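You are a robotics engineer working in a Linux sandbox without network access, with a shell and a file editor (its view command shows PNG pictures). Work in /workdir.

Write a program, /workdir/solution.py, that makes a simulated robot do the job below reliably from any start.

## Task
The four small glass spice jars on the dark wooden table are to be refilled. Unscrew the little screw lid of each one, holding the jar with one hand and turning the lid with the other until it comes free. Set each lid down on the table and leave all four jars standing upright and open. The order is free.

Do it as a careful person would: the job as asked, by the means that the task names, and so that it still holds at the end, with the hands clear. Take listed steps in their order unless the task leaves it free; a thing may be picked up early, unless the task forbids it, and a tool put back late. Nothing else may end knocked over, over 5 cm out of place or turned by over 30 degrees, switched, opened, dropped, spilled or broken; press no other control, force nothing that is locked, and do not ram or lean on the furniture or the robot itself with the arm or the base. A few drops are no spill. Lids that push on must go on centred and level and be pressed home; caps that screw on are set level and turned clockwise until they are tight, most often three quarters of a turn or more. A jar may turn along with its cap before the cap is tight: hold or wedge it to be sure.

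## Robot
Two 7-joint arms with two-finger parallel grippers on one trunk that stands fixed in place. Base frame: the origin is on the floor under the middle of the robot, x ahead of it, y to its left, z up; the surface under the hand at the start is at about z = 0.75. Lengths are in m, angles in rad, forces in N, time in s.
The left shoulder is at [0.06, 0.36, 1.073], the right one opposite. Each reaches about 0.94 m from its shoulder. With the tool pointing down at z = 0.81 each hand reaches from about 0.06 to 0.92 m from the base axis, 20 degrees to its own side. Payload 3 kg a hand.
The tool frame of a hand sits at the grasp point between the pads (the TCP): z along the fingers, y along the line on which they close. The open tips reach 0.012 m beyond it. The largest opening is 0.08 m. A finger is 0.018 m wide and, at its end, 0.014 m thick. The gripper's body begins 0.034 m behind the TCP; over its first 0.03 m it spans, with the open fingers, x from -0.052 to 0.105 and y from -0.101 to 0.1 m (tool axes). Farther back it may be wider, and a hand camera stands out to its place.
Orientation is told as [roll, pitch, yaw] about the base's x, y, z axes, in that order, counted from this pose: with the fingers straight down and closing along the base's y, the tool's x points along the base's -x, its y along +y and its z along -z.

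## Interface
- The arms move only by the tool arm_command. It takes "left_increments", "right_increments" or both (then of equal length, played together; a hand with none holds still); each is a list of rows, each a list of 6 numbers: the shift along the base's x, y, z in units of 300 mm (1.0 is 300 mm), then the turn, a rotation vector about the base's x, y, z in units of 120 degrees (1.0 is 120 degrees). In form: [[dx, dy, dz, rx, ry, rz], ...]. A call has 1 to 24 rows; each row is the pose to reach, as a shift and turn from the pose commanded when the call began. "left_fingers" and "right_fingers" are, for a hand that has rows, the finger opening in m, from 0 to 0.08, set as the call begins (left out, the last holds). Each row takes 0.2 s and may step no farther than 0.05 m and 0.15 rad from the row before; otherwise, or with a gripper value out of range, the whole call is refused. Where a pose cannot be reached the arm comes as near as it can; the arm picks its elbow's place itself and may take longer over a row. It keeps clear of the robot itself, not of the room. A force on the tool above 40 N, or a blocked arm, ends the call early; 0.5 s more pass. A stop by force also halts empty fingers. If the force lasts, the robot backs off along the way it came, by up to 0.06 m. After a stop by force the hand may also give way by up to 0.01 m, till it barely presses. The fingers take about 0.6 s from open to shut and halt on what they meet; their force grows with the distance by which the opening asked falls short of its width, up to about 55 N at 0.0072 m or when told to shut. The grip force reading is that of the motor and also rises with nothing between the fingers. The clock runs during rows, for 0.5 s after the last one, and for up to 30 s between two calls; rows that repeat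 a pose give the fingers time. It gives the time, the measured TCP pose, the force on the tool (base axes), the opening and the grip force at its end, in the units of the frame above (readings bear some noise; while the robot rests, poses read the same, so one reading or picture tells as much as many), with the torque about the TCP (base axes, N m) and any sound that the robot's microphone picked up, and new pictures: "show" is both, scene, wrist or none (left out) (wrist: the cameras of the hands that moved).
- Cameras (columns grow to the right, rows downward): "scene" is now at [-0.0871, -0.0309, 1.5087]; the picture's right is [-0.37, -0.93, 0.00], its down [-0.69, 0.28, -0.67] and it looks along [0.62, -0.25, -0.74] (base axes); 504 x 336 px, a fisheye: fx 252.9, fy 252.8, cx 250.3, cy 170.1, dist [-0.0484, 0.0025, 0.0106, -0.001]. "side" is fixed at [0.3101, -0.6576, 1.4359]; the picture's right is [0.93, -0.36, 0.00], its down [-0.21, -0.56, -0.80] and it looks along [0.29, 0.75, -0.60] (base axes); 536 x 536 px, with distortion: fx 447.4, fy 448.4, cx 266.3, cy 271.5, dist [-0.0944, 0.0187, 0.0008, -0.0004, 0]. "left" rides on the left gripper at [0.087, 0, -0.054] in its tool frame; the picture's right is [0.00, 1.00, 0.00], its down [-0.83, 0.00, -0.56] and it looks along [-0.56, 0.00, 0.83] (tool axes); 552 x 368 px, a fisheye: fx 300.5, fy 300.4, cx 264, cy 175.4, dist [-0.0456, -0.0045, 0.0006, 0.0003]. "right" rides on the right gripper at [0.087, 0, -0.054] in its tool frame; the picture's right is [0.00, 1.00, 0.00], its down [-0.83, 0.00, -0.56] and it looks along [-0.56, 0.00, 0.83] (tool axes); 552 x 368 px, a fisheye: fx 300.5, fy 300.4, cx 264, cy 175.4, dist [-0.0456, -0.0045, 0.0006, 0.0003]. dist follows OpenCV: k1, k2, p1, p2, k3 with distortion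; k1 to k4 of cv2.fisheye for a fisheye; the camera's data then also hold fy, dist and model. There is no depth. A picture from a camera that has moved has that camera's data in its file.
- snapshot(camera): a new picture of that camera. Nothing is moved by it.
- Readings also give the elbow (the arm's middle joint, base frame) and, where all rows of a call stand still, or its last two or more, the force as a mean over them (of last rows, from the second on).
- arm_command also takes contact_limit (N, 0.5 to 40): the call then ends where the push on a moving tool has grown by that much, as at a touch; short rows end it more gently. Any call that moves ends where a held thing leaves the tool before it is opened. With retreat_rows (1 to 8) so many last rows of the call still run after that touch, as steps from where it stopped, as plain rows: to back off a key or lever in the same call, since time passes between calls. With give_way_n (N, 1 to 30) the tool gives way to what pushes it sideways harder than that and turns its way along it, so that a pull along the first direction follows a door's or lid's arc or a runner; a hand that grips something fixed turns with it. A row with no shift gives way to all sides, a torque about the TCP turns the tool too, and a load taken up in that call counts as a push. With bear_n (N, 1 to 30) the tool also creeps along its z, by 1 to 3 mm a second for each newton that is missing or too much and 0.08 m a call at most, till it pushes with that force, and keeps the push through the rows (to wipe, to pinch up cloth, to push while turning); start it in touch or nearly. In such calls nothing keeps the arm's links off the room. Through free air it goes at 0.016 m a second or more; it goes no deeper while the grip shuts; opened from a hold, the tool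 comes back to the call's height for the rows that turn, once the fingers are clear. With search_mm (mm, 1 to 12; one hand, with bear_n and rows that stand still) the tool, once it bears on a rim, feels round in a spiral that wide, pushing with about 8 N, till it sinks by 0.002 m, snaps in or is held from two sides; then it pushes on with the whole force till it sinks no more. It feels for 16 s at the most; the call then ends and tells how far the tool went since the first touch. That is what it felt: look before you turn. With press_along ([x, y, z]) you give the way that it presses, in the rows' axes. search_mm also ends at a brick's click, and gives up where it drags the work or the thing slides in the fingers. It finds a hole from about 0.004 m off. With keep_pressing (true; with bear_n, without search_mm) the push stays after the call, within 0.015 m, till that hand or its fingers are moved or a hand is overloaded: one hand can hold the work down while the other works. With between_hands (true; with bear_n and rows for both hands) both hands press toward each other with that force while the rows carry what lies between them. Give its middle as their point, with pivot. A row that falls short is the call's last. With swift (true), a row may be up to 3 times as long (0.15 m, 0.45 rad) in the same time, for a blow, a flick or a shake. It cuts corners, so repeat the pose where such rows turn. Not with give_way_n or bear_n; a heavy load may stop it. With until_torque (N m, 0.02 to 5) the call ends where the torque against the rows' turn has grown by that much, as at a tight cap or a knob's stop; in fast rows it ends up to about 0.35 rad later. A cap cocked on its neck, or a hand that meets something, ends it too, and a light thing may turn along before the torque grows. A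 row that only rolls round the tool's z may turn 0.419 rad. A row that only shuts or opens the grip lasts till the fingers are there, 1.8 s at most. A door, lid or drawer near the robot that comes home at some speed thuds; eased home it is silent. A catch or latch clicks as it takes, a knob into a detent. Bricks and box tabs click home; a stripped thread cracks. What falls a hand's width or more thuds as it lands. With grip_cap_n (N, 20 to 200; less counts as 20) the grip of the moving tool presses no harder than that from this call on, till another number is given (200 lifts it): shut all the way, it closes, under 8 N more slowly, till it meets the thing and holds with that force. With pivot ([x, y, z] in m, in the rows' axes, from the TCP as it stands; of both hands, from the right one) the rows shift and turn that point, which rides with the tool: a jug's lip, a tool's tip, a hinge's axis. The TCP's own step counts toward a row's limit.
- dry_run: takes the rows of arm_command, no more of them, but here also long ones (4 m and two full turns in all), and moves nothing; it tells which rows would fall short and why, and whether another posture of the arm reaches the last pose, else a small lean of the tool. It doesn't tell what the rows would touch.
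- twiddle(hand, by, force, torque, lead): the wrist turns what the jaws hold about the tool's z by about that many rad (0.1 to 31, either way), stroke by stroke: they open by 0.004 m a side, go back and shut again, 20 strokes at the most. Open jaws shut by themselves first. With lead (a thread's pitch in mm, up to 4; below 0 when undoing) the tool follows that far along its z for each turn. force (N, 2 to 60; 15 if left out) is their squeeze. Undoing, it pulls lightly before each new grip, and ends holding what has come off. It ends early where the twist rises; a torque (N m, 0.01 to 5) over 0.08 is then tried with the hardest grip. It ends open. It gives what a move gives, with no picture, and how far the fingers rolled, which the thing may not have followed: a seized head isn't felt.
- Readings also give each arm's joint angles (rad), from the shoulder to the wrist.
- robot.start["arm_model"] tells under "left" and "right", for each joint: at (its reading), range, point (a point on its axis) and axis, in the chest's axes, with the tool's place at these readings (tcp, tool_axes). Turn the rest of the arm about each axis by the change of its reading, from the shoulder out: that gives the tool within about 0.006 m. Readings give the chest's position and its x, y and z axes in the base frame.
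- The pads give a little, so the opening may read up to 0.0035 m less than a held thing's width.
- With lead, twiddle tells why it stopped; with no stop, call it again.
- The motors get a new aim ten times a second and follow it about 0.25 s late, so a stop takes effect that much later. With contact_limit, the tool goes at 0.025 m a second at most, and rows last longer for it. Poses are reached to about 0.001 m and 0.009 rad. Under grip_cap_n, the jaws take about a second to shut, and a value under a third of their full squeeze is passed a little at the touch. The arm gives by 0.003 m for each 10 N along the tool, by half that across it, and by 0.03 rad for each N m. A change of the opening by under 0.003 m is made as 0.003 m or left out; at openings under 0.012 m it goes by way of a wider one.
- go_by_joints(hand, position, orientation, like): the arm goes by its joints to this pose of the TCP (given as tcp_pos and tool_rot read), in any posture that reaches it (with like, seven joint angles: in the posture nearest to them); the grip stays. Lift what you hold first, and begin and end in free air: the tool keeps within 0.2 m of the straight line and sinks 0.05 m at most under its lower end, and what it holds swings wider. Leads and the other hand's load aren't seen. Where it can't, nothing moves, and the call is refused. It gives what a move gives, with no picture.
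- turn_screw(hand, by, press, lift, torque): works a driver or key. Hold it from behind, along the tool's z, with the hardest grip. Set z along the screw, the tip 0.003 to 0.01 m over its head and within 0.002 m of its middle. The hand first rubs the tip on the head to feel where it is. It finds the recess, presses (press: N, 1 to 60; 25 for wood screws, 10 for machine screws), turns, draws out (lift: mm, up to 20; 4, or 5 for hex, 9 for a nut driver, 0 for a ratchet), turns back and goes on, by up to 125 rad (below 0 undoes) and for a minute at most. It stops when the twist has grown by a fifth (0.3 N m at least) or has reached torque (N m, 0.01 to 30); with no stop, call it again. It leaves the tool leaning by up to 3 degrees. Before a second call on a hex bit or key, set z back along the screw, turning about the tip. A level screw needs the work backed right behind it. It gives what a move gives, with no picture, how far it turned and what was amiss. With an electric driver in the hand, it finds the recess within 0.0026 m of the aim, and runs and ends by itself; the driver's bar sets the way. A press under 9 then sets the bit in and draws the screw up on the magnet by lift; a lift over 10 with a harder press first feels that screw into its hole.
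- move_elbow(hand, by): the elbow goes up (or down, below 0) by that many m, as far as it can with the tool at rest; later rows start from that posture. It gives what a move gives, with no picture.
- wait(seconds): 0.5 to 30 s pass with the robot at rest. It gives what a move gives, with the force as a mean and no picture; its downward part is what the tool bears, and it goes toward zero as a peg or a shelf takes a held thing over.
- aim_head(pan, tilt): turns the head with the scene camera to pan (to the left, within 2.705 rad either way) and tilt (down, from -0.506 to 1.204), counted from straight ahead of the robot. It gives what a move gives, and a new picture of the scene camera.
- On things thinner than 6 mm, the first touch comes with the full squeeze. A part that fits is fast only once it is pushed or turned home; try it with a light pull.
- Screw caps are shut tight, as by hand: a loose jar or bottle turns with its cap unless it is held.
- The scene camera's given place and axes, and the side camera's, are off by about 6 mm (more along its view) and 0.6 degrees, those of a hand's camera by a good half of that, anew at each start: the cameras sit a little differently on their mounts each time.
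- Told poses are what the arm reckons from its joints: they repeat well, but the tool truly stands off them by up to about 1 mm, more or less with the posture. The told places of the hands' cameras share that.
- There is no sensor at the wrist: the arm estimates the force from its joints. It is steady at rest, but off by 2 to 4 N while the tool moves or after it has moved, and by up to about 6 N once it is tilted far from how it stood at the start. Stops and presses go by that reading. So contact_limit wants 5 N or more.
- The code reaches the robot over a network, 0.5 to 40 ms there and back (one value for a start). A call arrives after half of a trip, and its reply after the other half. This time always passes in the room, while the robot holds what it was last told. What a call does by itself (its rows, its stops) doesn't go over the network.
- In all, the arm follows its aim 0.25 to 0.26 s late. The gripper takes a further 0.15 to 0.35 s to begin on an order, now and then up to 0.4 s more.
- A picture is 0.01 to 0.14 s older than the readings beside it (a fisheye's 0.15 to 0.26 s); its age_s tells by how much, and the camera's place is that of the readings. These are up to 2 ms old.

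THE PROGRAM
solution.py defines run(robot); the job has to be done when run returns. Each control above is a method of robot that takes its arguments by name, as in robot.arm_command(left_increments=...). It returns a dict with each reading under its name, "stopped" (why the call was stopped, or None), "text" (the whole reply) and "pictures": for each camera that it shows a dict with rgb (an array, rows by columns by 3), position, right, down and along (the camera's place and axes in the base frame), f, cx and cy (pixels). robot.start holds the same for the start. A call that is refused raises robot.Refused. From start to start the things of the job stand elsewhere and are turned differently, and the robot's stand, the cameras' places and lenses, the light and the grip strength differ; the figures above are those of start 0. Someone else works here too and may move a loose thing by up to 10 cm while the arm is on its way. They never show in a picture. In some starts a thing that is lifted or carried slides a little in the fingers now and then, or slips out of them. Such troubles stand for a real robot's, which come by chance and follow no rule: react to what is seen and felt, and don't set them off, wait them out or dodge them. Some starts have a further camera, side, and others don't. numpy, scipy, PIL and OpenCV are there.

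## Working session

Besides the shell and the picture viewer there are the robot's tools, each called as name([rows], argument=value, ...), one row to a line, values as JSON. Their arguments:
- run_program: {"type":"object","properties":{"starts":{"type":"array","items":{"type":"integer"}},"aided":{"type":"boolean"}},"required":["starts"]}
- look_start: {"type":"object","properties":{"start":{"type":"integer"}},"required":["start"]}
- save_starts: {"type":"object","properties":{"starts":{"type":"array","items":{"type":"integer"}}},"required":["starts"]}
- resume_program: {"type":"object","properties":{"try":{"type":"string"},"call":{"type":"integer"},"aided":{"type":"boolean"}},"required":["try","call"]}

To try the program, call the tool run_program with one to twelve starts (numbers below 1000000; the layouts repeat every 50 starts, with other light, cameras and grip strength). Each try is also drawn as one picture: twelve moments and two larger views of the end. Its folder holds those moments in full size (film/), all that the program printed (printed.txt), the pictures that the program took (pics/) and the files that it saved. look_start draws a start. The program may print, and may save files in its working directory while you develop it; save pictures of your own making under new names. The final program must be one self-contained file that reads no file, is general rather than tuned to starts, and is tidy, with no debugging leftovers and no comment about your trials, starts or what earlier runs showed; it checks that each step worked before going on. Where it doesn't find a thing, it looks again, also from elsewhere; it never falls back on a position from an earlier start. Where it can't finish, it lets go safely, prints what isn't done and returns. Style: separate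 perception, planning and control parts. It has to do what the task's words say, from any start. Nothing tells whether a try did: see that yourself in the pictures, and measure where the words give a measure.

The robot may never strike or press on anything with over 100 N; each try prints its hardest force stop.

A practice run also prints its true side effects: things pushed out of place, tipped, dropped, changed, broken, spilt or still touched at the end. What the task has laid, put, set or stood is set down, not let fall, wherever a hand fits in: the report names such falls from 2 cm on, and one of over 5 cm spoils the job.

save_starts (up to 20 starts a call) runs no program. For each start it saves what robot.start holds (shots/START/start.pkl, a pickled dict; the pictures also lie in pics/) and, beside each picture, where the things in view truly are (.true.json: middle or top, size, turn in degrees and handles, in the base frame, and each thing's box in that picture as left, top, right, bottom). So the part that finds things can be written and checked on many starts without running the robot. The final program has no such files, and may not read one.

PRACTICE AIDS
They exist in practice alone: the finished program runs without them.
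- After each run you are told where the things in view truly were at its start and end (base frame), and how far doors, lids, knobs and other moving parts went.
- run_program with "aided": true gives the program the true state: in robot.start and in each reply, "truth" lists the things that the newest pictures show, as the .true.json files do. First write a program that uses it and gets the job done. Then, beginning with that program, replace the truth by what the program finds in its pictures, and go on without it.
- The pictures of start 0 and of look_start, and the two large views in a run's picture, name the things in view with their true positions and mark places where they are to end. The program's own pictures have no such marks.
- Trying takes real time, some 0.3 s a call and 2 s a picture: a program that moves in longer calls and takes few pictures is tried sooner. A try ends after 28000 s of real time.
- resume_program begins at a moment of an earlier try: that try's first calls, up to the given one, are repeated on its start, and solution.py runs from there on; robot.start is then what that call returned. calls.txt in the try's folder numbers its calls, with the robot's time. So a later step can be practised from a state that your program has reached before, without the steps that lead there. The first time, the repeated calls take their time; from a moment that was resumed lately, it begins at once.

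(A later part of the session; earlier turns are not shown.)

run_program(starts=[700,701,702,703,705,707,708,709,710,713,714,720])

```text
start 700: the program ran to its end; ended at 493 s after 330 calls; force stops 0; side effects: none; picture: runs/053_start700/film.png
truly, at the start (base frame, m): spice jar middle [0.486, 0.12, 0.8], turned 124.0 degrees; spice jar middle [0.492, -0.051, 0.8], turned -77.0 degrees; spice jar middle [0.609, 0.015, 0.8], turned 79.0 degrees; spice jar middle [0.82, -0.206, 0.8], turned -10.0 degrees; lid middle [0.492, -0.051, 0.844], turned -77.0 degrees; lid middle [0.486, 0.12, 0.844], turned 124.0 degrees; lid middle [0.609, 0.015, 0.844], turned 79.0 degrees; lid middle [0.82, -0.206, 0.844], turned -10.0 degrees
truly, at the end (base frame, m): spice jar middle [0.486, 0.12, 0.8], turned 124.0 degrees; spice jar middle [0.489, -0.054, 0.8], turned -77.0 degrees; spice jar middle [0.608, 0.015, 0.8], turned 79.0 degrees; spice jar middle [0.821, -0.198, 0.8], turned -5.0 degrees
All four jars stand open, and their lids lie on the table.

start 701: the program ran to its end; ended at 522 s after 343 calls; force stops 0; side effects: none; picture: runs/053_start701/film.png
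truly, at the start (base frame, m): spice jar middle [0.464, -0.068, 0.8], turned -87.0 degrees; spice jar middle [0.422, -0.22, 0.8], turned -148.0 degrees; spice jar middle [0.621, -0.096, 0.8], turned 1.0 degrees; spice jar middle [0.735, -0.074, 0.8], turned -169.0 degrees; lid middle [0.464, -0.068, 0.844], turned -87.0 degrees; lid middle [0.422, -0.22, 0.844], turned -148.0 degrees; lid middle [0.621, -0.096, 0.844], turned 1.0 degrees; lid middle [0.735, -0.074, 0.844], turned -169.0 degrees
truly, at the end (base frame, m): spice jar middle [0.464, -0.069, 0.8], turned -85.0 degrees; spice jar middle [0.422, -0.22, 0.8], turned -146.0 degrees; spice jar middle [0.621, -0.097, 0.8], turned 4.0 degrees; spice jar middle [0.739, -0.073, 0.8], turned -165.0 degrees
All four jars stand open, and their lids lie on the table.

start 702: the program ran to its end; ended at 417 s after 279 calls; force stops 0; side effects: none; picture: runs/053_start702/film.png
truly, at the start (base frame, m): spice jar middle [0.518, 0.038, 0.8], turned -114.0 degrees; spice jar middle [0.498, -0.246, 0.8], turned 20.0 degrees; spice jar middle [0.438, -0.039, 0.8], turned 49.0 degrees; spice jar middle [0.587, -0.277, 0.8], turned 99.0 degrees; lid middle [0.518, 0.038, 0.844], turned -114.0 degrees; lid middle [0.438, -0.039, 0.844], turned 49.0 degrees; lid middle [0.498, -0.246, 0.844], turned 20.0 degrees; lid middle [0.587, -0.277, 0.844], turned 99.0 degrees
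truly, at the end (base frame, m): spice jar middle [0.517, 0.038, 0.8], turned -114.0 degrees; spice jar middle [0.498, -0.247, 0.8], turned 20.0 degrees; spice jar middle [0.44, -0.037, 0.8], turned 51.0 degrees; spice jar middle [0.588, -0.278, 0.8], turned 98.0 degrees; pumpkin middle [0.413, 0.479, 0.837], turned -83.0 degrees
All four jars stand open, and their lids lie on the table.

start 703: the program ran to its end; ended at 437 s after 283 calls; force stops 0; side effects: none; picture: runs/053_start703/film.png
truly, at the start (base frame, m): spice jar middle [0.421, -0.109, 0.8], turned 96.0 degrees; spice jar middle [0.468, -0.2, 0.8], turned -143.0 degrees; spice jar middle [0.714, 0.171, 0.8], turned -130.0 degrees; spice jar middle [0.617, -0.267, 0.8], turned 39.0 degrees; lid middle [0.617, -0.267, 0.844], turned 39.0 degrees; lid middle [0.468, -0.2, 0.844], turned -143.0 degrees; lid middle [0.714, 0.171, 0.844], turned -130.0 degrees; lid middle [0.421, -0.109, 0.844], turned 96.0 degrees; pumpkin middle [0.559, 0.428, 0.837], turned -96.0 degrees; walnut middle [0.855, -0.234, 0.771], turned 24.0 degrees; walnut middle [0.848, -0.186, 0.771], turned 174.0 degrees
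truly, at the end (base frame, m): spice jar middle [0.421, -0.109, 0.8], turned 95.0 degrees; spice jar middle [0.468, -0.2, 0.8], turned -135.0 degrees; spice jar middle [0.714, 0.171, 0.8], turned -130.0 degrees; spice jar middle [0.616, -0.267, 0.8], turned 38.0 degrees
All four jars stand open, and their lids lie on the table.

start 705: the program ran to its end; ended at 414 s after 277 calls; force stops 0; side effects: none; picture: runs/053_start705/film.png
truly, at the start (base frame, m): spice jar middle [0.621, -0.098, 0.8], turned -136.0 degrees; spice jar middle [0.591, 0.065, 0.8], turned -32.0 degrees; spice jar middle [0.433, 0.156, 0.8], turned 169.0 degrees; spice jar middle [0.426, -0.143, 0.8], turned 123.0 degrees; lid middle [0.433, 0.156, 0.844], turned 169.0 degrees; lid middle [0.621, -0.098, 0.844], turned -136.0 degrees; lid middle [0.591, 0.065, 0.844], turned -32.0 degrees; lid middle [0.426, -0.143, 0.844], turned 123.0 degrees; walnut middle [0.847, -0.184, 0.771], turned 29.0 degrees; walnut middle [0.835, -0.137, 0.771], turned 180.0 degrees; pumpkin middle [0.489, 0.447, 0.837], turned -90.0 degrees; walnut middle [0.891, -0.153, 0.771], turned -171.0 degrees; walnut middle [0.872, -0.107, 0.771], turned 28.0 degrees; walnut middle [0.878, -0.057, 0.771], turned -171.0 degrees; walnut middle [0.919, -0.119, 0.771], turned 17.0 degrees; walnut crate middle [0.898, -0.074, 0.785], turned -90.0 degrees
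truly, at the end (base frame, m): spice jar middle [0.621, -0.098, 0.8], turned -136.0 degrees; spice jar middle [0.589, 0.064, 0.8], turned -26.0 degrees; spice jar middle [0.432, 0.156, 0.8], turned 169.0 degrees; spice jar middle [0.426, -0.143, 0.8], turned 123.0 degrees; pumpkin middle [0.489, 0.447, 0.837], turned -90.0 degrees
All four jars stand open, and their lids lie on the table.

start 707: the program ran to its end; ended at 427 s after 281 calls; force stops 0; side effects: none; picture: runs/053_start707/film.png
truly, at the start (base frame, m): spice jar middle [0.494, -0.224, 0.8], turned 105.0 degrees; spice jar middle [0.36, -0.099, 0.8], turned -22.0 degrees; spice jar middle [0.523, 0.163, 0.8], turned -139.0 degrees; spice jar middle [0.673, -0.088, 0.8], turned 169.0 degrees; lid middle [0.523, 0.163, 0.844], turned -139.0 degrees; lid middle [0.494, -0.224, 0.844], turned 105.0 degrees; lid middle [0.673, -0.088, 0.844], turned 169.0 degrees; quince middle [0.825, 0.292, 0.795], turned -172.0 degrees; lid middle [0.36, -0.099, 0.844], turned -22.0 degrees; walnut middle [0.835, 0.035, 0.772], turned -96.0 degrees; walnut middle [0.854, 0.077, 0.771], turned -77.0 degrees; quince middle [0.822, 0.388, 0.797], turned -155.0 degrees; walnut middle [0.897, 0.122, 0.772], turned 70.0 degrees; walnut middle [0.877, 0.033, 0.771], turned -169.0 degrees; walnut middle [0.835, -0.048, 0.771], turned -179.0 degrees; pumpkin middle [0.476, 0.528, 0.837], turned -89.0 degrees
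truly, at the end (base frame, m): spice jar middle [0.493, -0.225, 0.8], turned 104.0 degrees; spice jar middle [0.36, -0.099, 0.8], turned -22.0 degrees; spice jar middle [0.522, 0.163, 0.8], turned -140.0 degrees; spice jar middle [0.676, -0.091, 0.8], turned 171.0 degrees
All four jars stand open, and their lids lie on the table.

start 708: the program ran to its end; ended at 601 s after 394 calls; force stops 0; side effects: none; picture: runs/053_start708/film.png
truly, at the start (base frame, m): spice jar middle [0.544, 0.004, 0.8], turned -22.0 degrees; spice jar middle [0.637, -0.02, 0.8], turned -163.0 degrees; spice jar middle [0.758, 0.091, 0.8], turned 141.0 degrees; spice jar middle [0.644, -0.153, 0.8], turned 129.0 degrees; lid middle [0.644, -0.153, 0.844], turned 129.0 degrees; lid middle [0.544, 0.004, 0.844], turned -22.0 degrees; lid middle [0.637, -0.02, 0.844], turned -163.0 degrees; lid middle [0.758, 0.091, 0.844], turned 141.0 degrees; quince middle [0.842, 0.336, 0.795], turned -169.0 degrees; walnut middle [0.881, 0.123, 0.771], turned -74.0 degrees; quince middle [0.834, 0.432, 0.797], turned -153.0 degrees; walnut middle [0.922, 0.17, 0.772], turned 72.0 degrees; pumpkin middle [0.482, 0.555, 0.837], turned -86.0 degrees; walnut middle [0.906, 0.08, 0.771], turned -167.0 degrees
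truly, at the end (base frame, m): spice jar middle [0.543, 0.002, 0.8], turned -15.0 degrees; spice jar middle [0.638, -0.02, 0.8], turned -164.0 degrees; spice jar middle [0.758, 0.091, 0.8], turned 141.0 degrees; spice jar middle [0.644, -0.154, 0.8], turned 130.0 degrees
All four jars stand open, and their lids lie on the table.

start 709: the program ran to its end; ended at 525 s after 341 calls; force stops 0; side effects: none; picture: runs/053_start709/film.png
truly, at the start (base frame, m): spice jar middle [0.579, 0.113, 0.8], turned -135.0 degrees; spice jar middle [0.619, 0.012, 0.8], turned 175.0 degrees; spice jar middle [0.49, 0.108, 0.8], turned 85.0 degrees; spice jar middle [0.716, -0.21, 0.8], turned 64.0 degrees; lid middle [0.49, 0.108, 0.844], turned 85.0 degrees; lid middle [0.579, 0.113, 0.844], turned -135.0 degrees; lid middle [0.716, -0.21, 0.844], turned 64.0 degrees; lid middle [0.619, 0.012, 0.844], turned 175.0 degrees; pumpkin middle [0.511, 0.469, 0.837], turned -86.0 degrees
truly, at the end (base frame, m): spice jar middle [0.579, 0.114, 0.8], turned -136.0 degrees; spice jar middle [0.619, 0.013, 0.8], turned -176.0 degrees; spice jar middle [0.489, 0.108, 0.8], turned 85.0 degrees; spice jar middle [0.687, -0.21, 0.8], turned 65.0 degrees
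All four jars stand open, and their lids lie on the table.

start 710: the program ran to its end; ended at 511 s after 332 calls; force stops 0; side effects: none; picture: runs/053_start710/film.png
truly, at the start (base frame, m): spice jar middle [0.564, 0.078, 0.8], turned 178.0 degrees; spice jar middle [0.644, -0.067, 0.8], turned -171.0 degrees; spice jar middle [0.502, -0.087, 0.8], turned 39.0 degrees; spice jar middle [0.732, 0.031, 0.8], turned 110.0 degrees; lid middle [0.564, 0.078, 0.844], turned 178.0 degrees; lid middle [0.502, -0.087, 0.844], turned 39.0 degrees; lid middle [0.644, -0.067, 0.844], turned -171.0 degrees; lid middle [0.732, 0.031, 0.844], turned 110.0 degrees; pumpkin middle [0.455, 0.496, 0.837], turned -85.0 degrees; quince middle [0.82, 0.286, 0.795], turned -167.0 degrees
truly, at the end (base frame, m): spice jar middle [0.564, 0.078, 0.8], turned 178.0 degrees; spice jar middle [0.644, -0.069, 0.8], turned -165.0 degrees; spice jar middle [0.502, -0.088, 0.8], turned 38.0 degrees; spice jar middle [0.738, 0.039, 0.8], turned 110.0 degrees; pumpkin middle [0.455, 0.496, 0.837], turned -85.0 degrees
All four jars stand open, and their lids lie on the table.

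start 713: the program ran to its end; ended at 476 s after 321 calls; force stops 0; side effects: none; picture: runs/053_start713/film.png
truly, at the start (base frame, m): spice jar middle [0.337, -0.149, 0.8], turned 95.0 degrees; spice jar middle [0.513, 0.001, 0.8], turned -8.0 degrees; spice jar middle [0.721, 0.046, 0.8], turned -59.0 degrees; spice jar middle [0.558, -0.261, 0.8], turned 62.0 degrees; lid middle [0.513, 0.001, 0.844], turned -8.0 degrees; lid middle [0.558, -0.261, 0.844], turned 62.0 degrees; lid middle [0.721, 0.046, 0.844], turned -59.0 degrees; lid middle [0.337, -0.149, 0.844], turned 95.0 degrees; walnut middle [0.827, -0.189, 0.771], turned 29.0 degrees; pumpkin middle [0.476, 0.446, 0.837], turned -91.0 degrees; quince middle [0.817, 0.198, 0.795], turned -174.0 degrees
truly, at the end (base frame, m): spice jar middle [0.336, -0.153, 0.8], turned 93.0 degrees; spice jar middle [0.513, 0.001, 0.8], turned -7.0 degrees; spice jar middle [0.723, 0.047, 0.8], turned -61.0 degrees; spice jar middle [0.557, -0.261, 0.8], turned 62.0 degrees; pumpkin middle [0.476, 0.446, 0.837], turned -91.0 degrees
All four jars stand open, and their lids lie on the table.

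start 714: the program ran to its end; ended at 628 s after 415 calls; force stops 0; side effects: none; picture: runs/053_start714/film.png
truly, at the start (base frame, m): spice jar middle [0.614, 0.186, 0.8], turned 15.0 degrees; spice jar middle [0.593, -0.113, 0.8], turned 141.0 degrees; spice jar middle [0.62, 0.106, 0.8], turned 144.0 degrees; spice jar middle [0.57, -0.226, 0.8], turned 120.0 degrees; lid middle [0.614, 0.186, 0.844], turned 15.0 degrees; lid middle [0.62, 0.106, 0.844], turned 144.0 degrees; lid middle [0.57, -0.226, 0.844], turned 120.0 degrees; lid middle [0.593, -0.113, 0.844], turned 141.0 degrees; pumpkin middle [0.511, 0.35, 0.837], turned -91.0 degrees; quince middle [0.852, 0.197, 0.797], turned -157.0 degrees; quince middle [0.852, 0.101, 0.795], turned -174.0 degrees; quince middle [0.854, 0.291, 0.797], turned -55.0 degrees; quince crate middle [0.899, 0.244, 0.8], turned -91.0 degrees; quince middle [0.855, 0.389, 0.797], turned 116.0 degrees; quince middle [0.945, 0.195, 0.799], turned 45.0 degrees; walnut middle [0.851, -0.156, 0.772], turned -98.0 degrees
truly, at the end (base frame, m): spice jar middle [0.614, 0.187, 0.8], turned 15.0 degrees; spice jar middle [0.594, -0.113, 0.8], turned 141.0 degrees; spice jar middle [0.624, 0.105, 0.8], turned 145.0 degrees; spice jar middle [0.57, -0.226, 0.8], turned 121.0 degrees; pumpkin middle [0.511, 0.35, 0.837], turned -91.0 degrees
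All four jars stand open, and their lids lie on the table.

start 720: the program ran to its end; ended at 416 s after 279 calls; force stops 0; side effects: none; picture: runs/053_start720/film.png
truly, at the start (base frame, m): spice jar middle [0.353, 0.042, 0.8], turned 37.0 degrees; spice jar middle [0.401, 0.18, 0.8], turned -45.0 degrees; spice jar middle [0.623, 0.147, 0.8], turned 21.0 degrees; spice jar middle [0.503, -0.093, 0.8], turned 178.0 degrees; lid middle [0.503, -0.093, 0.844], turned 178.0 degrees; pumpkin middle [0.532, 0.479, 0.837], turned -96.0 degrees; lid middle [0.401, 0.18, 0.844], turned -45.0 degrees; lid middle [0.623, 0.147, 0.844], turned 21.0 degrees; walnut middle [0.826, -0.184, 0.771], turned 24.0 degrees; walnut middle [0.819, -0.136, 0.771], turned 174.0 degrees; walnut middle [0.859, -0.11, 0.771], turned 23.0 degrees; walnut middle [0.828, -0.054, 0.772], turned -103.0 degrees; walnut middle [0.873, -0.157, 0.771], turned -176.0 degrees; walnut middle [0.869, -0.061, 0.771], turned -176.0 degrees; lid middle [0.353, 0.042, 0.844], turned 37.0 degrees; walnut middle [0.905, -0.126, 0.771], turned 12.0 degrees
truly, at the end (base frame, m): spice jar middle [0.353, 0.042, 0.8], turned 37.0 degrees; spice jar middle [0.403, 0.184, 0.8], turned -41.0 degrees; spice jar middle [0.624, 0.145, 0.8], turned 23.0 degrees; spice jar middle [0.502, -0.094, 0.8], turned 177.0 degrees
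All four jars stand open, and their lids lie on the table.
```

```bash
cd /workdir && md5sum solution.py dev/v4_clean.py && wc -l solution.py && ls && ls dev && cat dev/ends.py && python3 dev/ends.py 053
```

```text
8a3c6d756bddd0b6faa8d2b9661e8976  solution.py
8a3c6d756bddd0b6faa8d2b9661e8976  dev/v4_clean.py
1636 solution.py
dev
pics
runs
shots
solution.py
start0
a.txt
b.txt
bak1
bak2
bak3
base.py
build.sh
camlib.py
cl.py
cl2.py
cl3.py
common.py
crops.py
data.py
dbg.py
e1.py
e10.py
e2.py
e3.py
e4.py
e5.py
e6.py
e7.py
e8.py
e9.py
ed.py
ends.py
feas.py
fit.pkl
kin.py
kin0.py
lib.py
m1.py
m2.py
m3.py
m4.py
m5.py
m6.py
m7.py
m_left.png
m_scene.png
m_side.png
mkopen.py
mont.py
open.pkl
p0_head.py
p1_view.py
p2_lids.py
p3_table.py
p4_things.py
p5_plan.py
p6_control.py
p7_job.py
pulls.py
room.py
show.py
slips.py
t.png
t1.png
t_330.py
t_42.py
t_cal.py
t_crop.py
t_fit.py
t_look.py
t_m.py
t_o2.py
t_o3.py
t_open.py
t_plan.py
t_sp.py
t_sv.py
t_table.py
t_wall.py
t_why.py
tp.sh
v1_clean.py
v2_clean.py
v3_clean.py
v4_clean.py
xb.py
import sys,glob
from PIL import Image, ImageDraw
ds=sorted(glob.glob(f'/workdir/runs/{sys.argv[1]}_*'))
if len(sys.argv)>2: ds=[d for d in ds if d.split('start')[-1] in sys.argv[2:]]
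w,h=600,340
W=Image.new('RGB',(3*w,h*((len(ds)+2)//3)))
for i,d in enumerate(ds):
    f=sorted(glob.glob(d+'/pics/*scene.png'),key=lambda f:int(f.split('/')[-1].split('_')[0]))[-1]
    im=Image.open(f).crop((110,96,360,238)).resize((w,h),Image.BICUBIC)
    ImageDraw.Draw(im).text((4,4),d.split('/')[-1],fill='white')
    W.paste(im,((i%3)*w,(i//3)*h))
W.save('/workdir/dev/t.png')
```

View /workdir/dev/t.png

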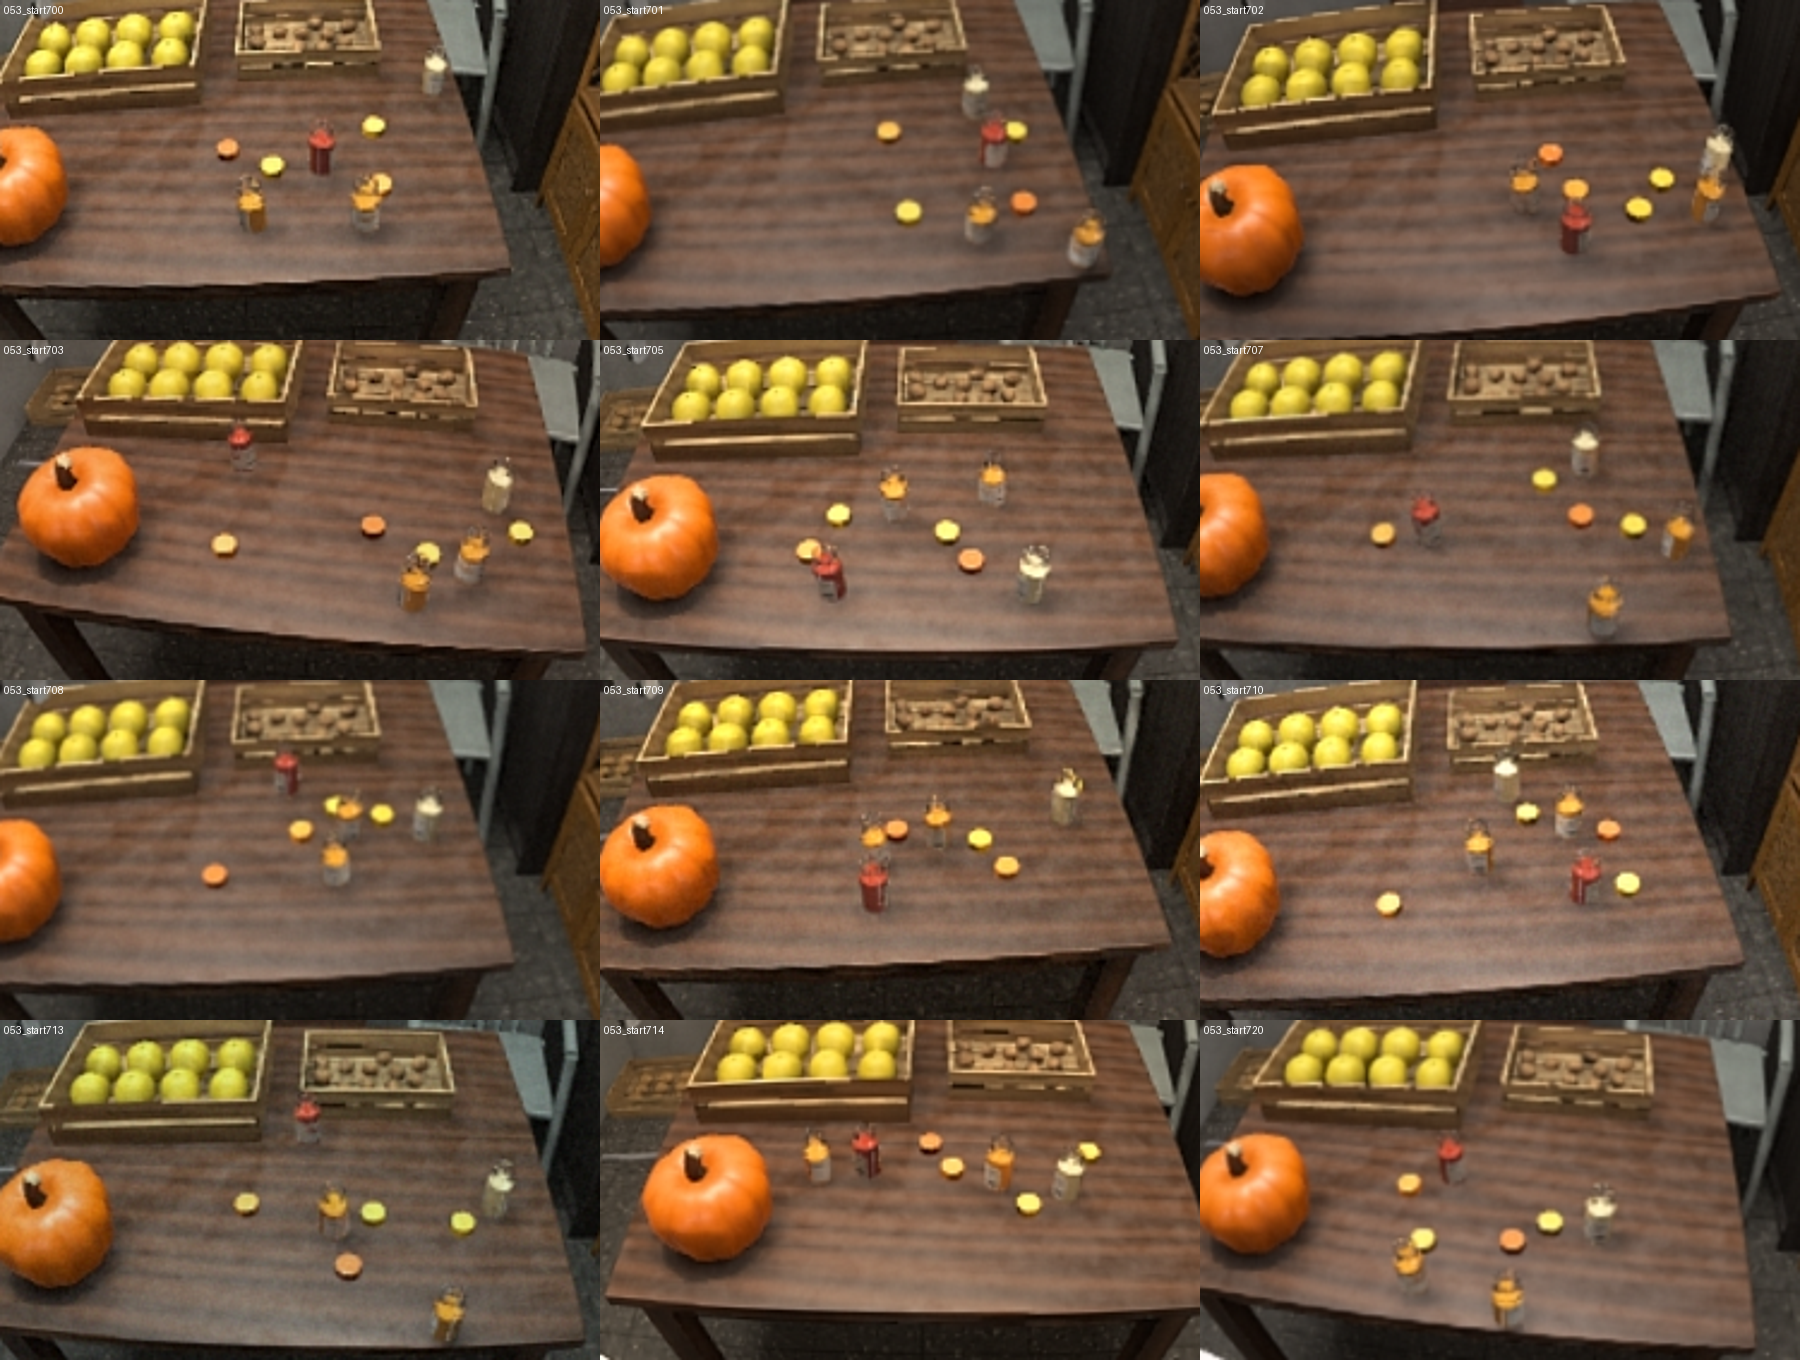

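```bash
cd /workdir && ls runs | tail -15 && ls runs/053_start700 && for d in runs/053_*; do echo == $d; tail -n 12 $d/printed.txt; done
```

```text
051_start648
051_start649
052_start620
053_start700
053_start701
053_start702
053_start703
053_start705
053_start707
053_start708
053_start709
053_start710
053_start713
053_start714
053_start720
calls.txt
film
film.png
pics
printed.txt
solution.py
== runs/053_start700
All four jars stand open, and their lids lie on the table.
== runs/053_start701
All four jars stand open, and their lids lie on the table.
== runs/053_start702
All four jars stand open, and their lids lie on the table.
== runs/053_start703
All four jars stand open, and their lids lie on the table.
== runs/053_start705
All four jars stand open, and their lids lie on the table.
== runs/053_start707
All four jars stand open, and their lids lie on the table.
== runs/053_start708
All four jars stand open, and their lids lie on the table.
== runs/053_start709
All four jars stand open, and their lids lie on the table.
== runs/053_start710
All four jars stand open, and their lids lie on the table.
== runs/053_start713
All four jars stand open, and their lids lie on the table.
== runs/053_start714
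All four jars stand open, and their lids lie on the table.
== runs/053_start720
All four jars stand open, and their lids lie on the table.
```

run_program(starts=[715,717,719,722,725,728,730,733,736,739,745,748])

```text
start 715: the program ran to its end; ended at 647 s after 434 calls; force stops 0; side effects: none; picture: runs/054_start715/film.png
truly, at the start (base frame, m): spice jar middle [0.533, 0.283, 0.8], turned -98.0 degrees; spice jar middle [0.545, 0.21, 0.8], turned 95.0 degrees; spice jar middle [0.545, 0.098, 0.8], turned 93.0 degrees; spice jar middle [0.646, 0.252, 0.8], turned -136.0 degrees; lid middle [0.533, 0.283, 0.844], turned -98.0 degrees; lid middle [0.545, 0.098, 0.844], turned 93.0 degrees; pumpkin middle [0.473, 0.541, 0.837], turned -87.0 degrees; lid middle [0.545, 0.21, 0.844], turned 95.0 degrees; lid middle [0.646, 0.252, 0.844], turned -136.0 degrees; walnut middle [0.853, -0.021, 0.771], turned -177.0 degrees; walnut middle [0.849, 0.061, 0.772], turned -94.0 degrees; walnut middle [0.868, -0.067, 0.771], turned 33.0 degrees; walnut middle [0.888, 0.011, 0.771], turned 32.0 degrees; walnut middle [0.867, 0.104, 0.771], turned -75.0 degrees; walnut middle [0.891, 0.061, 0.771], turned -167.0 degrees; walnut middle [0.909, -0.034, 0.771], turned -167.0 degrees
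truly, at the end (base frame, m): spice jar middle [0.533, 0.28, 0.8], turned -105.0 degrees; spice jar middle [0.537, 0.21, 0.8], turned 95.0 degrees; spice jar middle [0.545, 0.098, 0.8], turned 94.0 degrees; spice jar middle [0.646, 0.244, 0.8], turned -135.0 degrees
All four jars stand open, and their lids lie on the table.

start 717: the program ran to its end; ended at 192 s after 167 calls; force stops 0; side effects: spice jar was pushed out of place; spice jar was pushed out of place; spice jar was pushed out of place; picture: runs/054_start717/film.png
truly, at the start (base frame, m): spice jar middle [0.505, 0.385, 0.8], turned 86.0 degrees; spice jar middle [0.598, 0.035, 0.8], turned -2.0 degrees; spice jar middle [0.505, 0.18, 0.8], turned 137.0 degrees; spice jar middle [0.588, 0.238, 0.8], turned 166.0 degrees; lid middle [0.505, 0.385, 0.844], turned 86.0 degrees; lid middle [0.505, 0.18, 0.844], turned 137.0 degrees; lid middle [0.598, 0.035, 0.844], turned -2.0 degrees; pumpkin middle [0.421, 0.525, 0.837], turned -85.0 degrees; lid middle [0.588, 0.238, 0.844], turned 166.0 degrees; quince middle [0.775, 0.409, 0.797], turned -152.0 degrees
truly, at the end (base frame, m): spice jar middle [0.36, 0.201, 0.8], turned 87.0 degrees; spice jar middle [0.598, 0.035, 0.8], turned -2.0 degrees; spice jar middle [0.515, 0.089, 0.8], turned 132.0 degrees; spice jar middle [0.44, 0.041, 0.8], turned 166.0 degrees; lid middle [0.515, 0.089, 0.844], turned 132.0 degrees; lid middle [0.44, 0.041, 0.844], turned 166.0 degrees; lid middle [0.598, 0.035, 0.844], turned -2.0 degrees; lid middle [0.36, 0.201, 0.844], turned 87.0 degrees; walnut middle [0.811, 0.057, 0.772], turned -92.0 degrees; walnut middle [0.828, 0.1, 0.771], turned -73.0 degrees; walnut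 middle [0.817, -0.025, 0.771], turned -175.0 degrees; walnut middle [0.853, 0.058, 0.771], turned -166.0 degrees; walnut middle [0.851, 0.008, 0.771], turned 34.0 degrees; quince middle [0.785, 0.313, 0.795], turned -168.0 degrees; walnut middle [0.833, -0.071, 0.771], turned 34.0 degrees; walnut middle [0.868, 0.148, 0.772], turned 73.0 degrees
Not done: the work was stopped, because a thing clings to the open right hand, which therefore stays where it is; the shut jar at x = 0.52, y = 0.08 has not been opened; the shut jar at x = 0.44, y = 0.04 has not been opened; the shut jar at x = 0.60, y = 0.03 has not been opened; the shut jar at x = 0.36, y = 0.20 has not been opened.

start 719: the program ran to its end; ended at 518 s after 339 calls; force stops 0; side effects: none; picture: runs/054_start719/film.png
truly, at the start (base frame, m): spice jar middle [0.398, 0.178, 0.8], turned -100.0 degrees; spice jar middle [0.397, -0.019, 0.8], turned 76.0 degrees; spice jar middle [0.547, 0.175, 0.8], turned 123.0 degrees; spice jar middle [0.886, -0.164, 0.8], turned 143.0 degrees; lid middle [0.547, 0.175, 0.844], turned 123.0 degrees; lid middle [0.398, 0.178, 0.844], turned -100.0 degrees; lid middle [0.886, -0.164, 0.844], turned 143.0 degrees; pumpkin middle [0.429, 0.507, 0.837], turned -83.0 degrees; quince middle [0.787, 0.402, 0.797], turned -150.0 degrees; quince middle [0.8, 0.306, 0.795], turned -166.0 degrees; walnut middle [0.861, -0.076, 0.771], turned 36.0 degrees; walnut middle [0.843, -0.031, 0.771], turned -173.0 degrees; lid middle [0.397, -0.019, 0.844], turned 76.0 degrees; quince middle [0.776, 0.495, 0.797], turned -48.0 degrees; walnut middle [0.9, -0.04, 0.771], turned -164.0 degrees; walnut middle [0.876, 0.003, 0.771], turned 35.0 degrees
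truly, at the end (base frame, m): spice jar middle [0.397, 0.178, 0.8], turned -96.0 degrees; spice jar middle [0.397, -0.02, 0.8], turned 85.0 degrees; spice jar middle [0.547, 0.175, 0.8], turned 123.0 degrees; spice jar middle [0.886, -0.179, 0.8], turned 145.0 degrees
All four jars stand open, and their lids lie on the table.

start 722: the program ran to its end; ended at 695 s after 453 calls; force stops 1, the hardest at 45 N; side effects: none; picture: runs/054_start722/film.png
truly, at the start (base frame, m): spice jar middle [0.429, 0.051, 0.8], turned -121.0 degrees; spice jar middle [0.507, 0.004, 0.8], turned -79.0 degrees; spice jar middle [0.668, 0.338, 0.8], turned 110.0 degrees; spice jar middle [0.743, 0.027, 0.8], turned -44.0 degrees; lid middle [0.507, 0.004, 0.844], turned -79.0 degrees; lid middle [0.668, 0.338, 0.844], turned 110.0 degrees; pumpkin middle [0.497, 0.414, 0.837], turned -91.0 degrees; lid middle [0.429, 0.051, 0.844], turned -121.0 degrees; lid middle [0.743, 0.027, 0.844], turned -44.0 degrees; walnut middle [0.835, -0.094, 0.772], turned -99.0 degrees; walnut middle [0.844, -0.223, 0.771], turned 28.0 degrees; quince middle [0.84, 0.354, 0.797], turned -56.0 degrees; walnut middle [0.87, -0.147, 0.771], turned 27.0 degrees; quince middle [0.842, 0.451, 0.797], turned 116.0 degrees; quince middle [0.837, 0.26, 0.797], turned -158.0 degrees; walnut middle [0.857, -0.053, 0.771], turned -79.0 degrees
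truly, at the end (base frame, m): spice jar middle [0.429, 0.051, 0.8], turned -122.0 degrees; spice jar middle [0.507, 0.004, 0.8], turned -76.0 degrees; spice jar middle [0.669, 0.34, 0.8], turned 115.0 degrees; spice jar middle [0.746, 0.027, 0.8], turned -45.0 degrees; pumpkin middle [0.497, 0.414, 0.837], turned -91.0 degrees
Looking again, because there is no place for the lid.
All four jars stand open, and their lids lie on the table.

start 725: the program ran to its end; ended at 571 s after 375 calls; force stops 0; side effects: none; picture: runs/054_start725/film.png
truly, at the start (base frame, m): spice jar middle [0.575, -0.045, 0.8], turned 179.0 degrees; spice jar middle [0.414, -0.242, 0.8], turned 150.0 degrees; spice jar middle [0.569, 0.291, 0.8], turned -137.0 degrees; spice jar middle [0.529, 0.066, 0.8], turned 77.0 degrees; lid middle [0.569, 0.291, 0.844], turned -137.0 degrees; lid middle [0.575, -0.045, 0.844], turned 179.0 degrees; lid middle [0.414, -0.242, 0.844], turned 150.0 degrees; lid middle [0.529, 0.066, 0.844], turned 77.0 degrees; pumpkin middle [0.486, 0.462, 0.837], turned -89.0 degrees; walnut middle [0.861, -0.159, 0.771], turned 31.0 degrees; walnut middle [0.847, -0.113, 0.771], turned -179.0 degrees; walnut middle [0.846, -0.03, 0.772], turned -96.0 degrees; walnut middle [0.883, -0.082, 0.771], turned 30.0 degrees; walnut middle [0.903, -0.127, 0.771], turned -169.0 degrees; walnut middle [0.888, -0.032, 0.771], turned -169.0 degrees; walnut middle [0.931, -0.092, 0.771], turned 19.0 degrees
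truly, at the end (base frame, m): spice jar middle [0.575, -0.046, 0.8], turned -176.0 degrees; spice jar middle [0.414, -0.242, 0.8], turned 150.0 degrees; spice jar middle [0.57, 0.288, 0.8], turned -144.0 degrees; spice jar middle [0.529, 0.065, 0.8], turned 77.0 degrees; pumpkin middle [0.486, 0.462, 0.837], turned -89.0 degrees
Looking again, because the lid slid out of the left hand.
All four jars stand open, and their lids lie on the table.

start 728: the program ran to its end; ended at 497 s after 331 calls; force stops 0; side effects: none; picture: runs/054_start728/film.png
truly, at the start (base frame, m): spice jar middle [0.398, -0.226, 0.8], turned 100.0 degrees; spice jar middle [0.598, -0.177, 0.8], turned -32.0 degrees; spice jar middle [0.517, 0.139, 0.8], turned 118.0 degrees; spice jar middle [0.764, -0.33, 0.8], turned -135.0 degrees; lid middle [0.517, 0.139, 0.844], turned 118.0 degrees; lid middle [0.598, -0.177, 0.844], turned -32.0 degrees; lid middle [0.764, -0.33, 0.844], turned -135.0 degrees; lid middle [0.398, -0.226, 0.844], turned 100.0 degrees; quince middle [0.86, 0.208, 0.795], turned -177.0 degrees; quince middle [0.865, 0.305, 0.797], turned -160.0 degrees; pumpkin middle [0.532, 0.474, 0.837], turned -94.0 degrees; walnut middle [0.87, -0.008, 0.771], turned -82.0 degrees; walnut middle [0.847, -0.049, 0.772], turned -101.0 degrees; walnut middle [0.917, 0.033, 0.772], turned 65.0 degrees; quince middle [0.952, 0.202, 0.797], turned -25.0 degrees; walnut middle [0.888, -0.054, 0.771], turned -174.0 degrees
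truly, at the end (base frame, m): spice jar middle [0.398, -0.227, 0.8], turned 99.0 degrees; spice jar middle [0.597, -0.179, 0.8], turned -25.0 degrees; spice jar middle [0.517, 0.139, 0.8], turned 117.0 degrees; spice jar middle [0.762, -0.314, 0.8], turned -135.0 degrees
All four jars stand open, and their lids lie on the table.

start 730: the program ran to its end; ended at 575 s after 389 calls; force stops 0; side effects: none; picture: runs/054_start730/film.png
truly, at the start (base frame, m): spice jar middle [0.505, -0.039, 0.8], turned -62.0 degrees; spice jar middle [0.535, 0.246, 0.8], turned -56.0 degrees; spice jar middle [0.67, 0.29, 0.8], turned 175.0 degrees; spice jar middle [0.732, -0.077, 0.8], turned -173.0 degrees; lid middle [0.535, 0.246, 0.844], turned -56.0 degrees; lid middle [0.67, 0.29, 0.844], turned 175.0 degrees; lid middle [0.732, -0.077, 0.844], turned -173.0 degrees; lid middle [0.505, -0.039, 0.844], turned -62.0 degrees; pumpkin middle [0.48, 0.492, 0.837], turned -91.0 degrees; walnut middle [0.814, -0.098, 0.771], turned 179.0 degrees; walnut middle [0.826, -0.145, 0.771], turned 28.0 degrees; walnut middle [0.817, -0.016, 0.772], turned -99.0 degrees; walnut middle [0.852, -0.069, 0.771], turned 27.0 degrees; walnut middle [0.87, -0.115, 0.771], turned -172.0 degrees; quince middle [0.819, 0.242, 0.795], turned -174.0 degrees; quince middle [0.82, 0.338, 0.797], turned -158.0 degrees
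truly, at the end (base frame, m): spice jar middle [0.502, -0.039, 0.8], turned -62.0 degrees; spice jar middle [0.535, 0.242, 0.8], turned -55.0 degrees; spice jar middle [0.669, 0.289, 0.8], turned 174.0 degrees; spice jar middle [0.73, -0.076, 0.8], turned -173.0 degrees
All four jars stand open, and their lids lie on the table.

start 733: the program ran to its end; ended at 517 s after 338 calls; force stops 0; side effects: none; picture: runs/054_start733/film.png
truly, at the start (base frame, m): spice jar middle [0.435, 0.217, 0.8], turned 104.0 degrees; spice jar middle [0.627, -0.255, 0.8], turned 6.0 degrees; spice jar middle [0.544, 0.011, 0.8], turned -92.0 degrees; spice jar middle [0.811, -0.001, 0.8], turned 137.0 degrees; lid middle [0.627, -0.255, 0.844], turned 6.0 degrees; lid middle [0.435, 0.217, 0.844], turned 104.0 degrees; lid middle [0.544, 0.011, 0.844], turned -92.0 degrees; pumpkin middle [0.52, 0.502, 0.837], turned -83.0 degrees; lid middle [0.811, -0.001, 0.844], turned 137.0 degrees; quince middle [0.891, 0.302, 0.795], turned -166.0 degrees; quince middle [0.879, 0.398, 0.797], turned -150.0 degrees; quince middle [0.868, 0.491, 0.797], turned -48.0 degrees; walnut middle [0.941, 0.091, 0.771], turned -71.0 degrees; quince middle [0.984, 0.313, 0.797], turned -14.0 degrees; walnut middle [0.926, 0.047, 0.772], turned -91.0 degrees; quince crate middle [0.919, 0.45, 0.8], turned -83.0 degrees
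truly, at the end (base frame, m): spice jar middle [0.435, 0.217, 0.8], turned 103.0 degrees; spice jar middle [0.626, -0.256, 0.8], turned 6.0 degrees; spice jar middle [0.544, 0.01, 0.8], turned -92.0 degrees; spice jar middle [0.81, -0.002, 0.8], turned 138.0 degrees
All four jars stand open, and their lids lie on the table.

start 736: the program ran to its end; ended at 552 s after 365 calls; force stops 0; side effects: none; picture: runs/054_start736/film.png
truly, at the start (base frame, m): spice jar middle [0.465, -0.033, 0.8], turned -128.0 degrees; spice jar middle [0.571, -0.036, 0.8], turned 164.0 degrees; spice jar middle [0.529, 0.245, 0.8], turned -59.0 degrees; spice jar middle [0.683, -0.168, 0.8], turned -180.0 degrees; lid middle [0.683, -0.168, 0.844], turned -180.0 degrees; lid middle [0.529, 0.245, 0.844], turned -59.0 degrees; lid middle [0.571, -0.036, 0.844], turned 164.0 degrees; lid middle [0.465, -0.033, 0.844], turned -128.0 degrees; walnut middle [0.856, -0.174, 0.771], turned 31.0 degrees; walnut middle [0.842, -0.128, 0.771], turned -178.0 degrees; quince middle [0.83, 0.212, 0.795], turned -171.0 degrees; pumpkin middle [0.478, 0.445, 0.837], turned -88.0 degrees; quince middle [0.825, 0.308, 0.797], turned -155.0 degrees; walnut middle [0.899, -0.142, 0.771], turned -169.0 degrees; walnut middle [0.878, -0.097, 0.771], turned 30.0 degrees; walnut middle [0.841, -0.045, 0.772], turned -96.0 degrees
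truly, at the end (base frame, m): spice jar middle [0.465, -0.034, 0.8], turned -126.0 degrees; spice jar middle [0.582, -0.036, 0.8], turned 179.0 degrees; spice jar middle [0.528, 0.216, 0.8], turned -58.0 degrees; spice jar middle [0.654, -0.169, 0.8], turned -180.0 degrees; pumpkin middle [0.478, 0.445, 0.837], turned -88.0 degrees
All four jars stand open, and their lids lie on the table.

start 739: the program ran to its end; ended at 570 s after 373 calls; force stops 0; side effects: none; picture: runs/054_start739/film.png
truly, at the start (base frame, m): spice jar middle [0.578, 0.064, 0.8], turned 159.0 degrees; spice jar middle [0.624, -0.049, 0.8], turned -68.0 degrees; spice jar middle [0.698, 0.111, 0.8], turned -18.0 degrees; spice jar middle [0.718, -0.131, 0.8], turned -36.0 degrees; lid middle [0.718, -0.131, 0.844], turned -36.0 degrees; lid middle [0.698, 0.111, 0.844], turned -18.0 degrees; lid middle [0.624, -0.049, 0.844], turned -68.0 degrees; pumpkin middle [0.541, 0.465, 0.837], turned -95.0 degrees; lid middle [0.578, 0.064, 0.844], turned 159.0 degrees; quince middle [0.871, 0.29, 0.797], turned -161.0 degrees; quince middle [0.864, 0.194, 0.795], turned -178.0 degrees; quince middle [0.879, 0.384, 0.797], turned -59.0 degrees; walnut middle [0.847, -0.192, 0.771], turned 25.0 degrees; walnut middle [0.839, -0.145, 0.771], turned 175.0 degrees; quince crate middle [0.921, 0.333, 0.8], turned -95.0 degrees; walnut middle [0.893, -0.165, 0.771], turned -175.0 degrees
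truly, at the end (base frame, m): spice jar middle [0.577, 0.067, 0.8], turned 160.0 degrees; spice jar middle [0.624, -0.048, 0.8], turned -67.0 degrees; spice jar middle [0.709, 0.112, 0.8], turned -19.0 degrees; spice jar middle [0.719, -0.131, 0.8], turned -36.0 degrees
All four jars stand open, and their lids lie on the table.

start 745: the program ran to its end; ended at 577 s after 379 calls; force stops 0; side effects: spice jar tipped; spice jar was pushed out of place; picture: runs/054_start745/film.png
truly, at the start (base frame, m): spice jar middle [0.41, 0.162, 0.8], turned -117.0 degrees; spice jar middle [0.672, -0.194, 0.8], turned 68.0 degrees; spice jar middle [0.691, -0.121, 0.8], turned 84.0 degrees; spice jar middle [0.8, 0.016, 0.8], turned -130.0 degrees; lid middle [0.672, -0.194, 0.844], turned 68.0 degrees; lid middle [0.691, -0.121, 0.844], turned 84.0 degrees; lid middle [0.41, 0.162, 0.844], turned -117.0 degrees; pumpkin middle [0.54, 0.445, 0.837], turned -89.0 degrees; lid middle [0.8, 0.016, 0.844], turned -130.0 degrees; walnut middle [0.896, -0.133, 0.771], turned -179.0 degrees; quince middle [0.888, 0.207, 0.795], turned -172.0 degrees; walnut middle [0.952, -0.148, 0.771], turned -170.0 degrees; walnut middle [0.932, -0.103, 0.771], turned 29.0 degrees; quince middle [0.885, 0.303, 0.797], turned -156.0 degrees
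truly, at the end (base frame, m): spice jar middle [0.408, 0.162, 0.8], turned -119.0 degrees; spice jar middle [0.671, -0.193, 0.8], turned 75.0 degrees; spice jar middle [0.691, -0.121, 0.8], turned 83.0 degrees; spice jar middle [0.726, 0.006, 0.772], turned -96.0 degrees
Not done: the open jar at x = 0.70, y = 0.01 is no longer seen.

start 748: the program ran to its end; ended at 415 s after 277 calls; force stops 0; side effects: none; picture: runs/054_start748/film.png
truly, at the start (base frame, m): spice jar middle [0.466, -0.012, 0.8], turned 25.0 degrees; spice jar middle [0.414, -0.199, 0.8], turned -78.0 degrees; spice jar middle [0.643, -0.189, 0.8], turned -131.0 degrees; spice jar middle [0.66, 0.115, 0.8], turned -172.0 degrees; lid middle [0.66, 0.115, 0.844], turned -172.0 degrees; lid middle [0.466, -0.012, 0.844], turned 25.0 degrees; lid middle [0.414, -0.199, 0.844], turned -78.0 degrees; lid middle [0.643, -0.189, 0.844], turned -131.0 degrees; quince middle [0.839, 0.148, 0.795], turned -175.0 degrees; quince middle [0.841, 0.245, 0.797], turned -159.0 degrees; pumpkin middle [0.504, 0.404, 0.837], turned -92.0 degrees; walnut middle [0.855, -0.068, 0.771], turned -80.0 degrees; quince middle [0.932, 0.144, 0.797], turned -23.0 degrees; walnut middle [0.833, -0.109, 0.772], turned -100.0 degrees; quince middle [0.845, 0.339, 0.797], turned -57.0 degrees; walnut middle [0.901, -0.025, 0.772], turned 66.0 degrees
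truly, at the end (base frame, m): spice jar middle [0.466, -0.013, 0.8], turned 25.0 degrees; spice jar middle [0.414, -0.198, 0.8], turned -78.0 degrees; spice jar middle [0.643, -0.189, 0.8], turned -131.0 degrees; spice jar middle [0.66, 0.116, 0.8], turned -173.0 degrees; pumpkin middle [0.504, 0.404, 0.837], turned -92.0 degrees
All four jars stand open, and their lids lie on the table.
```

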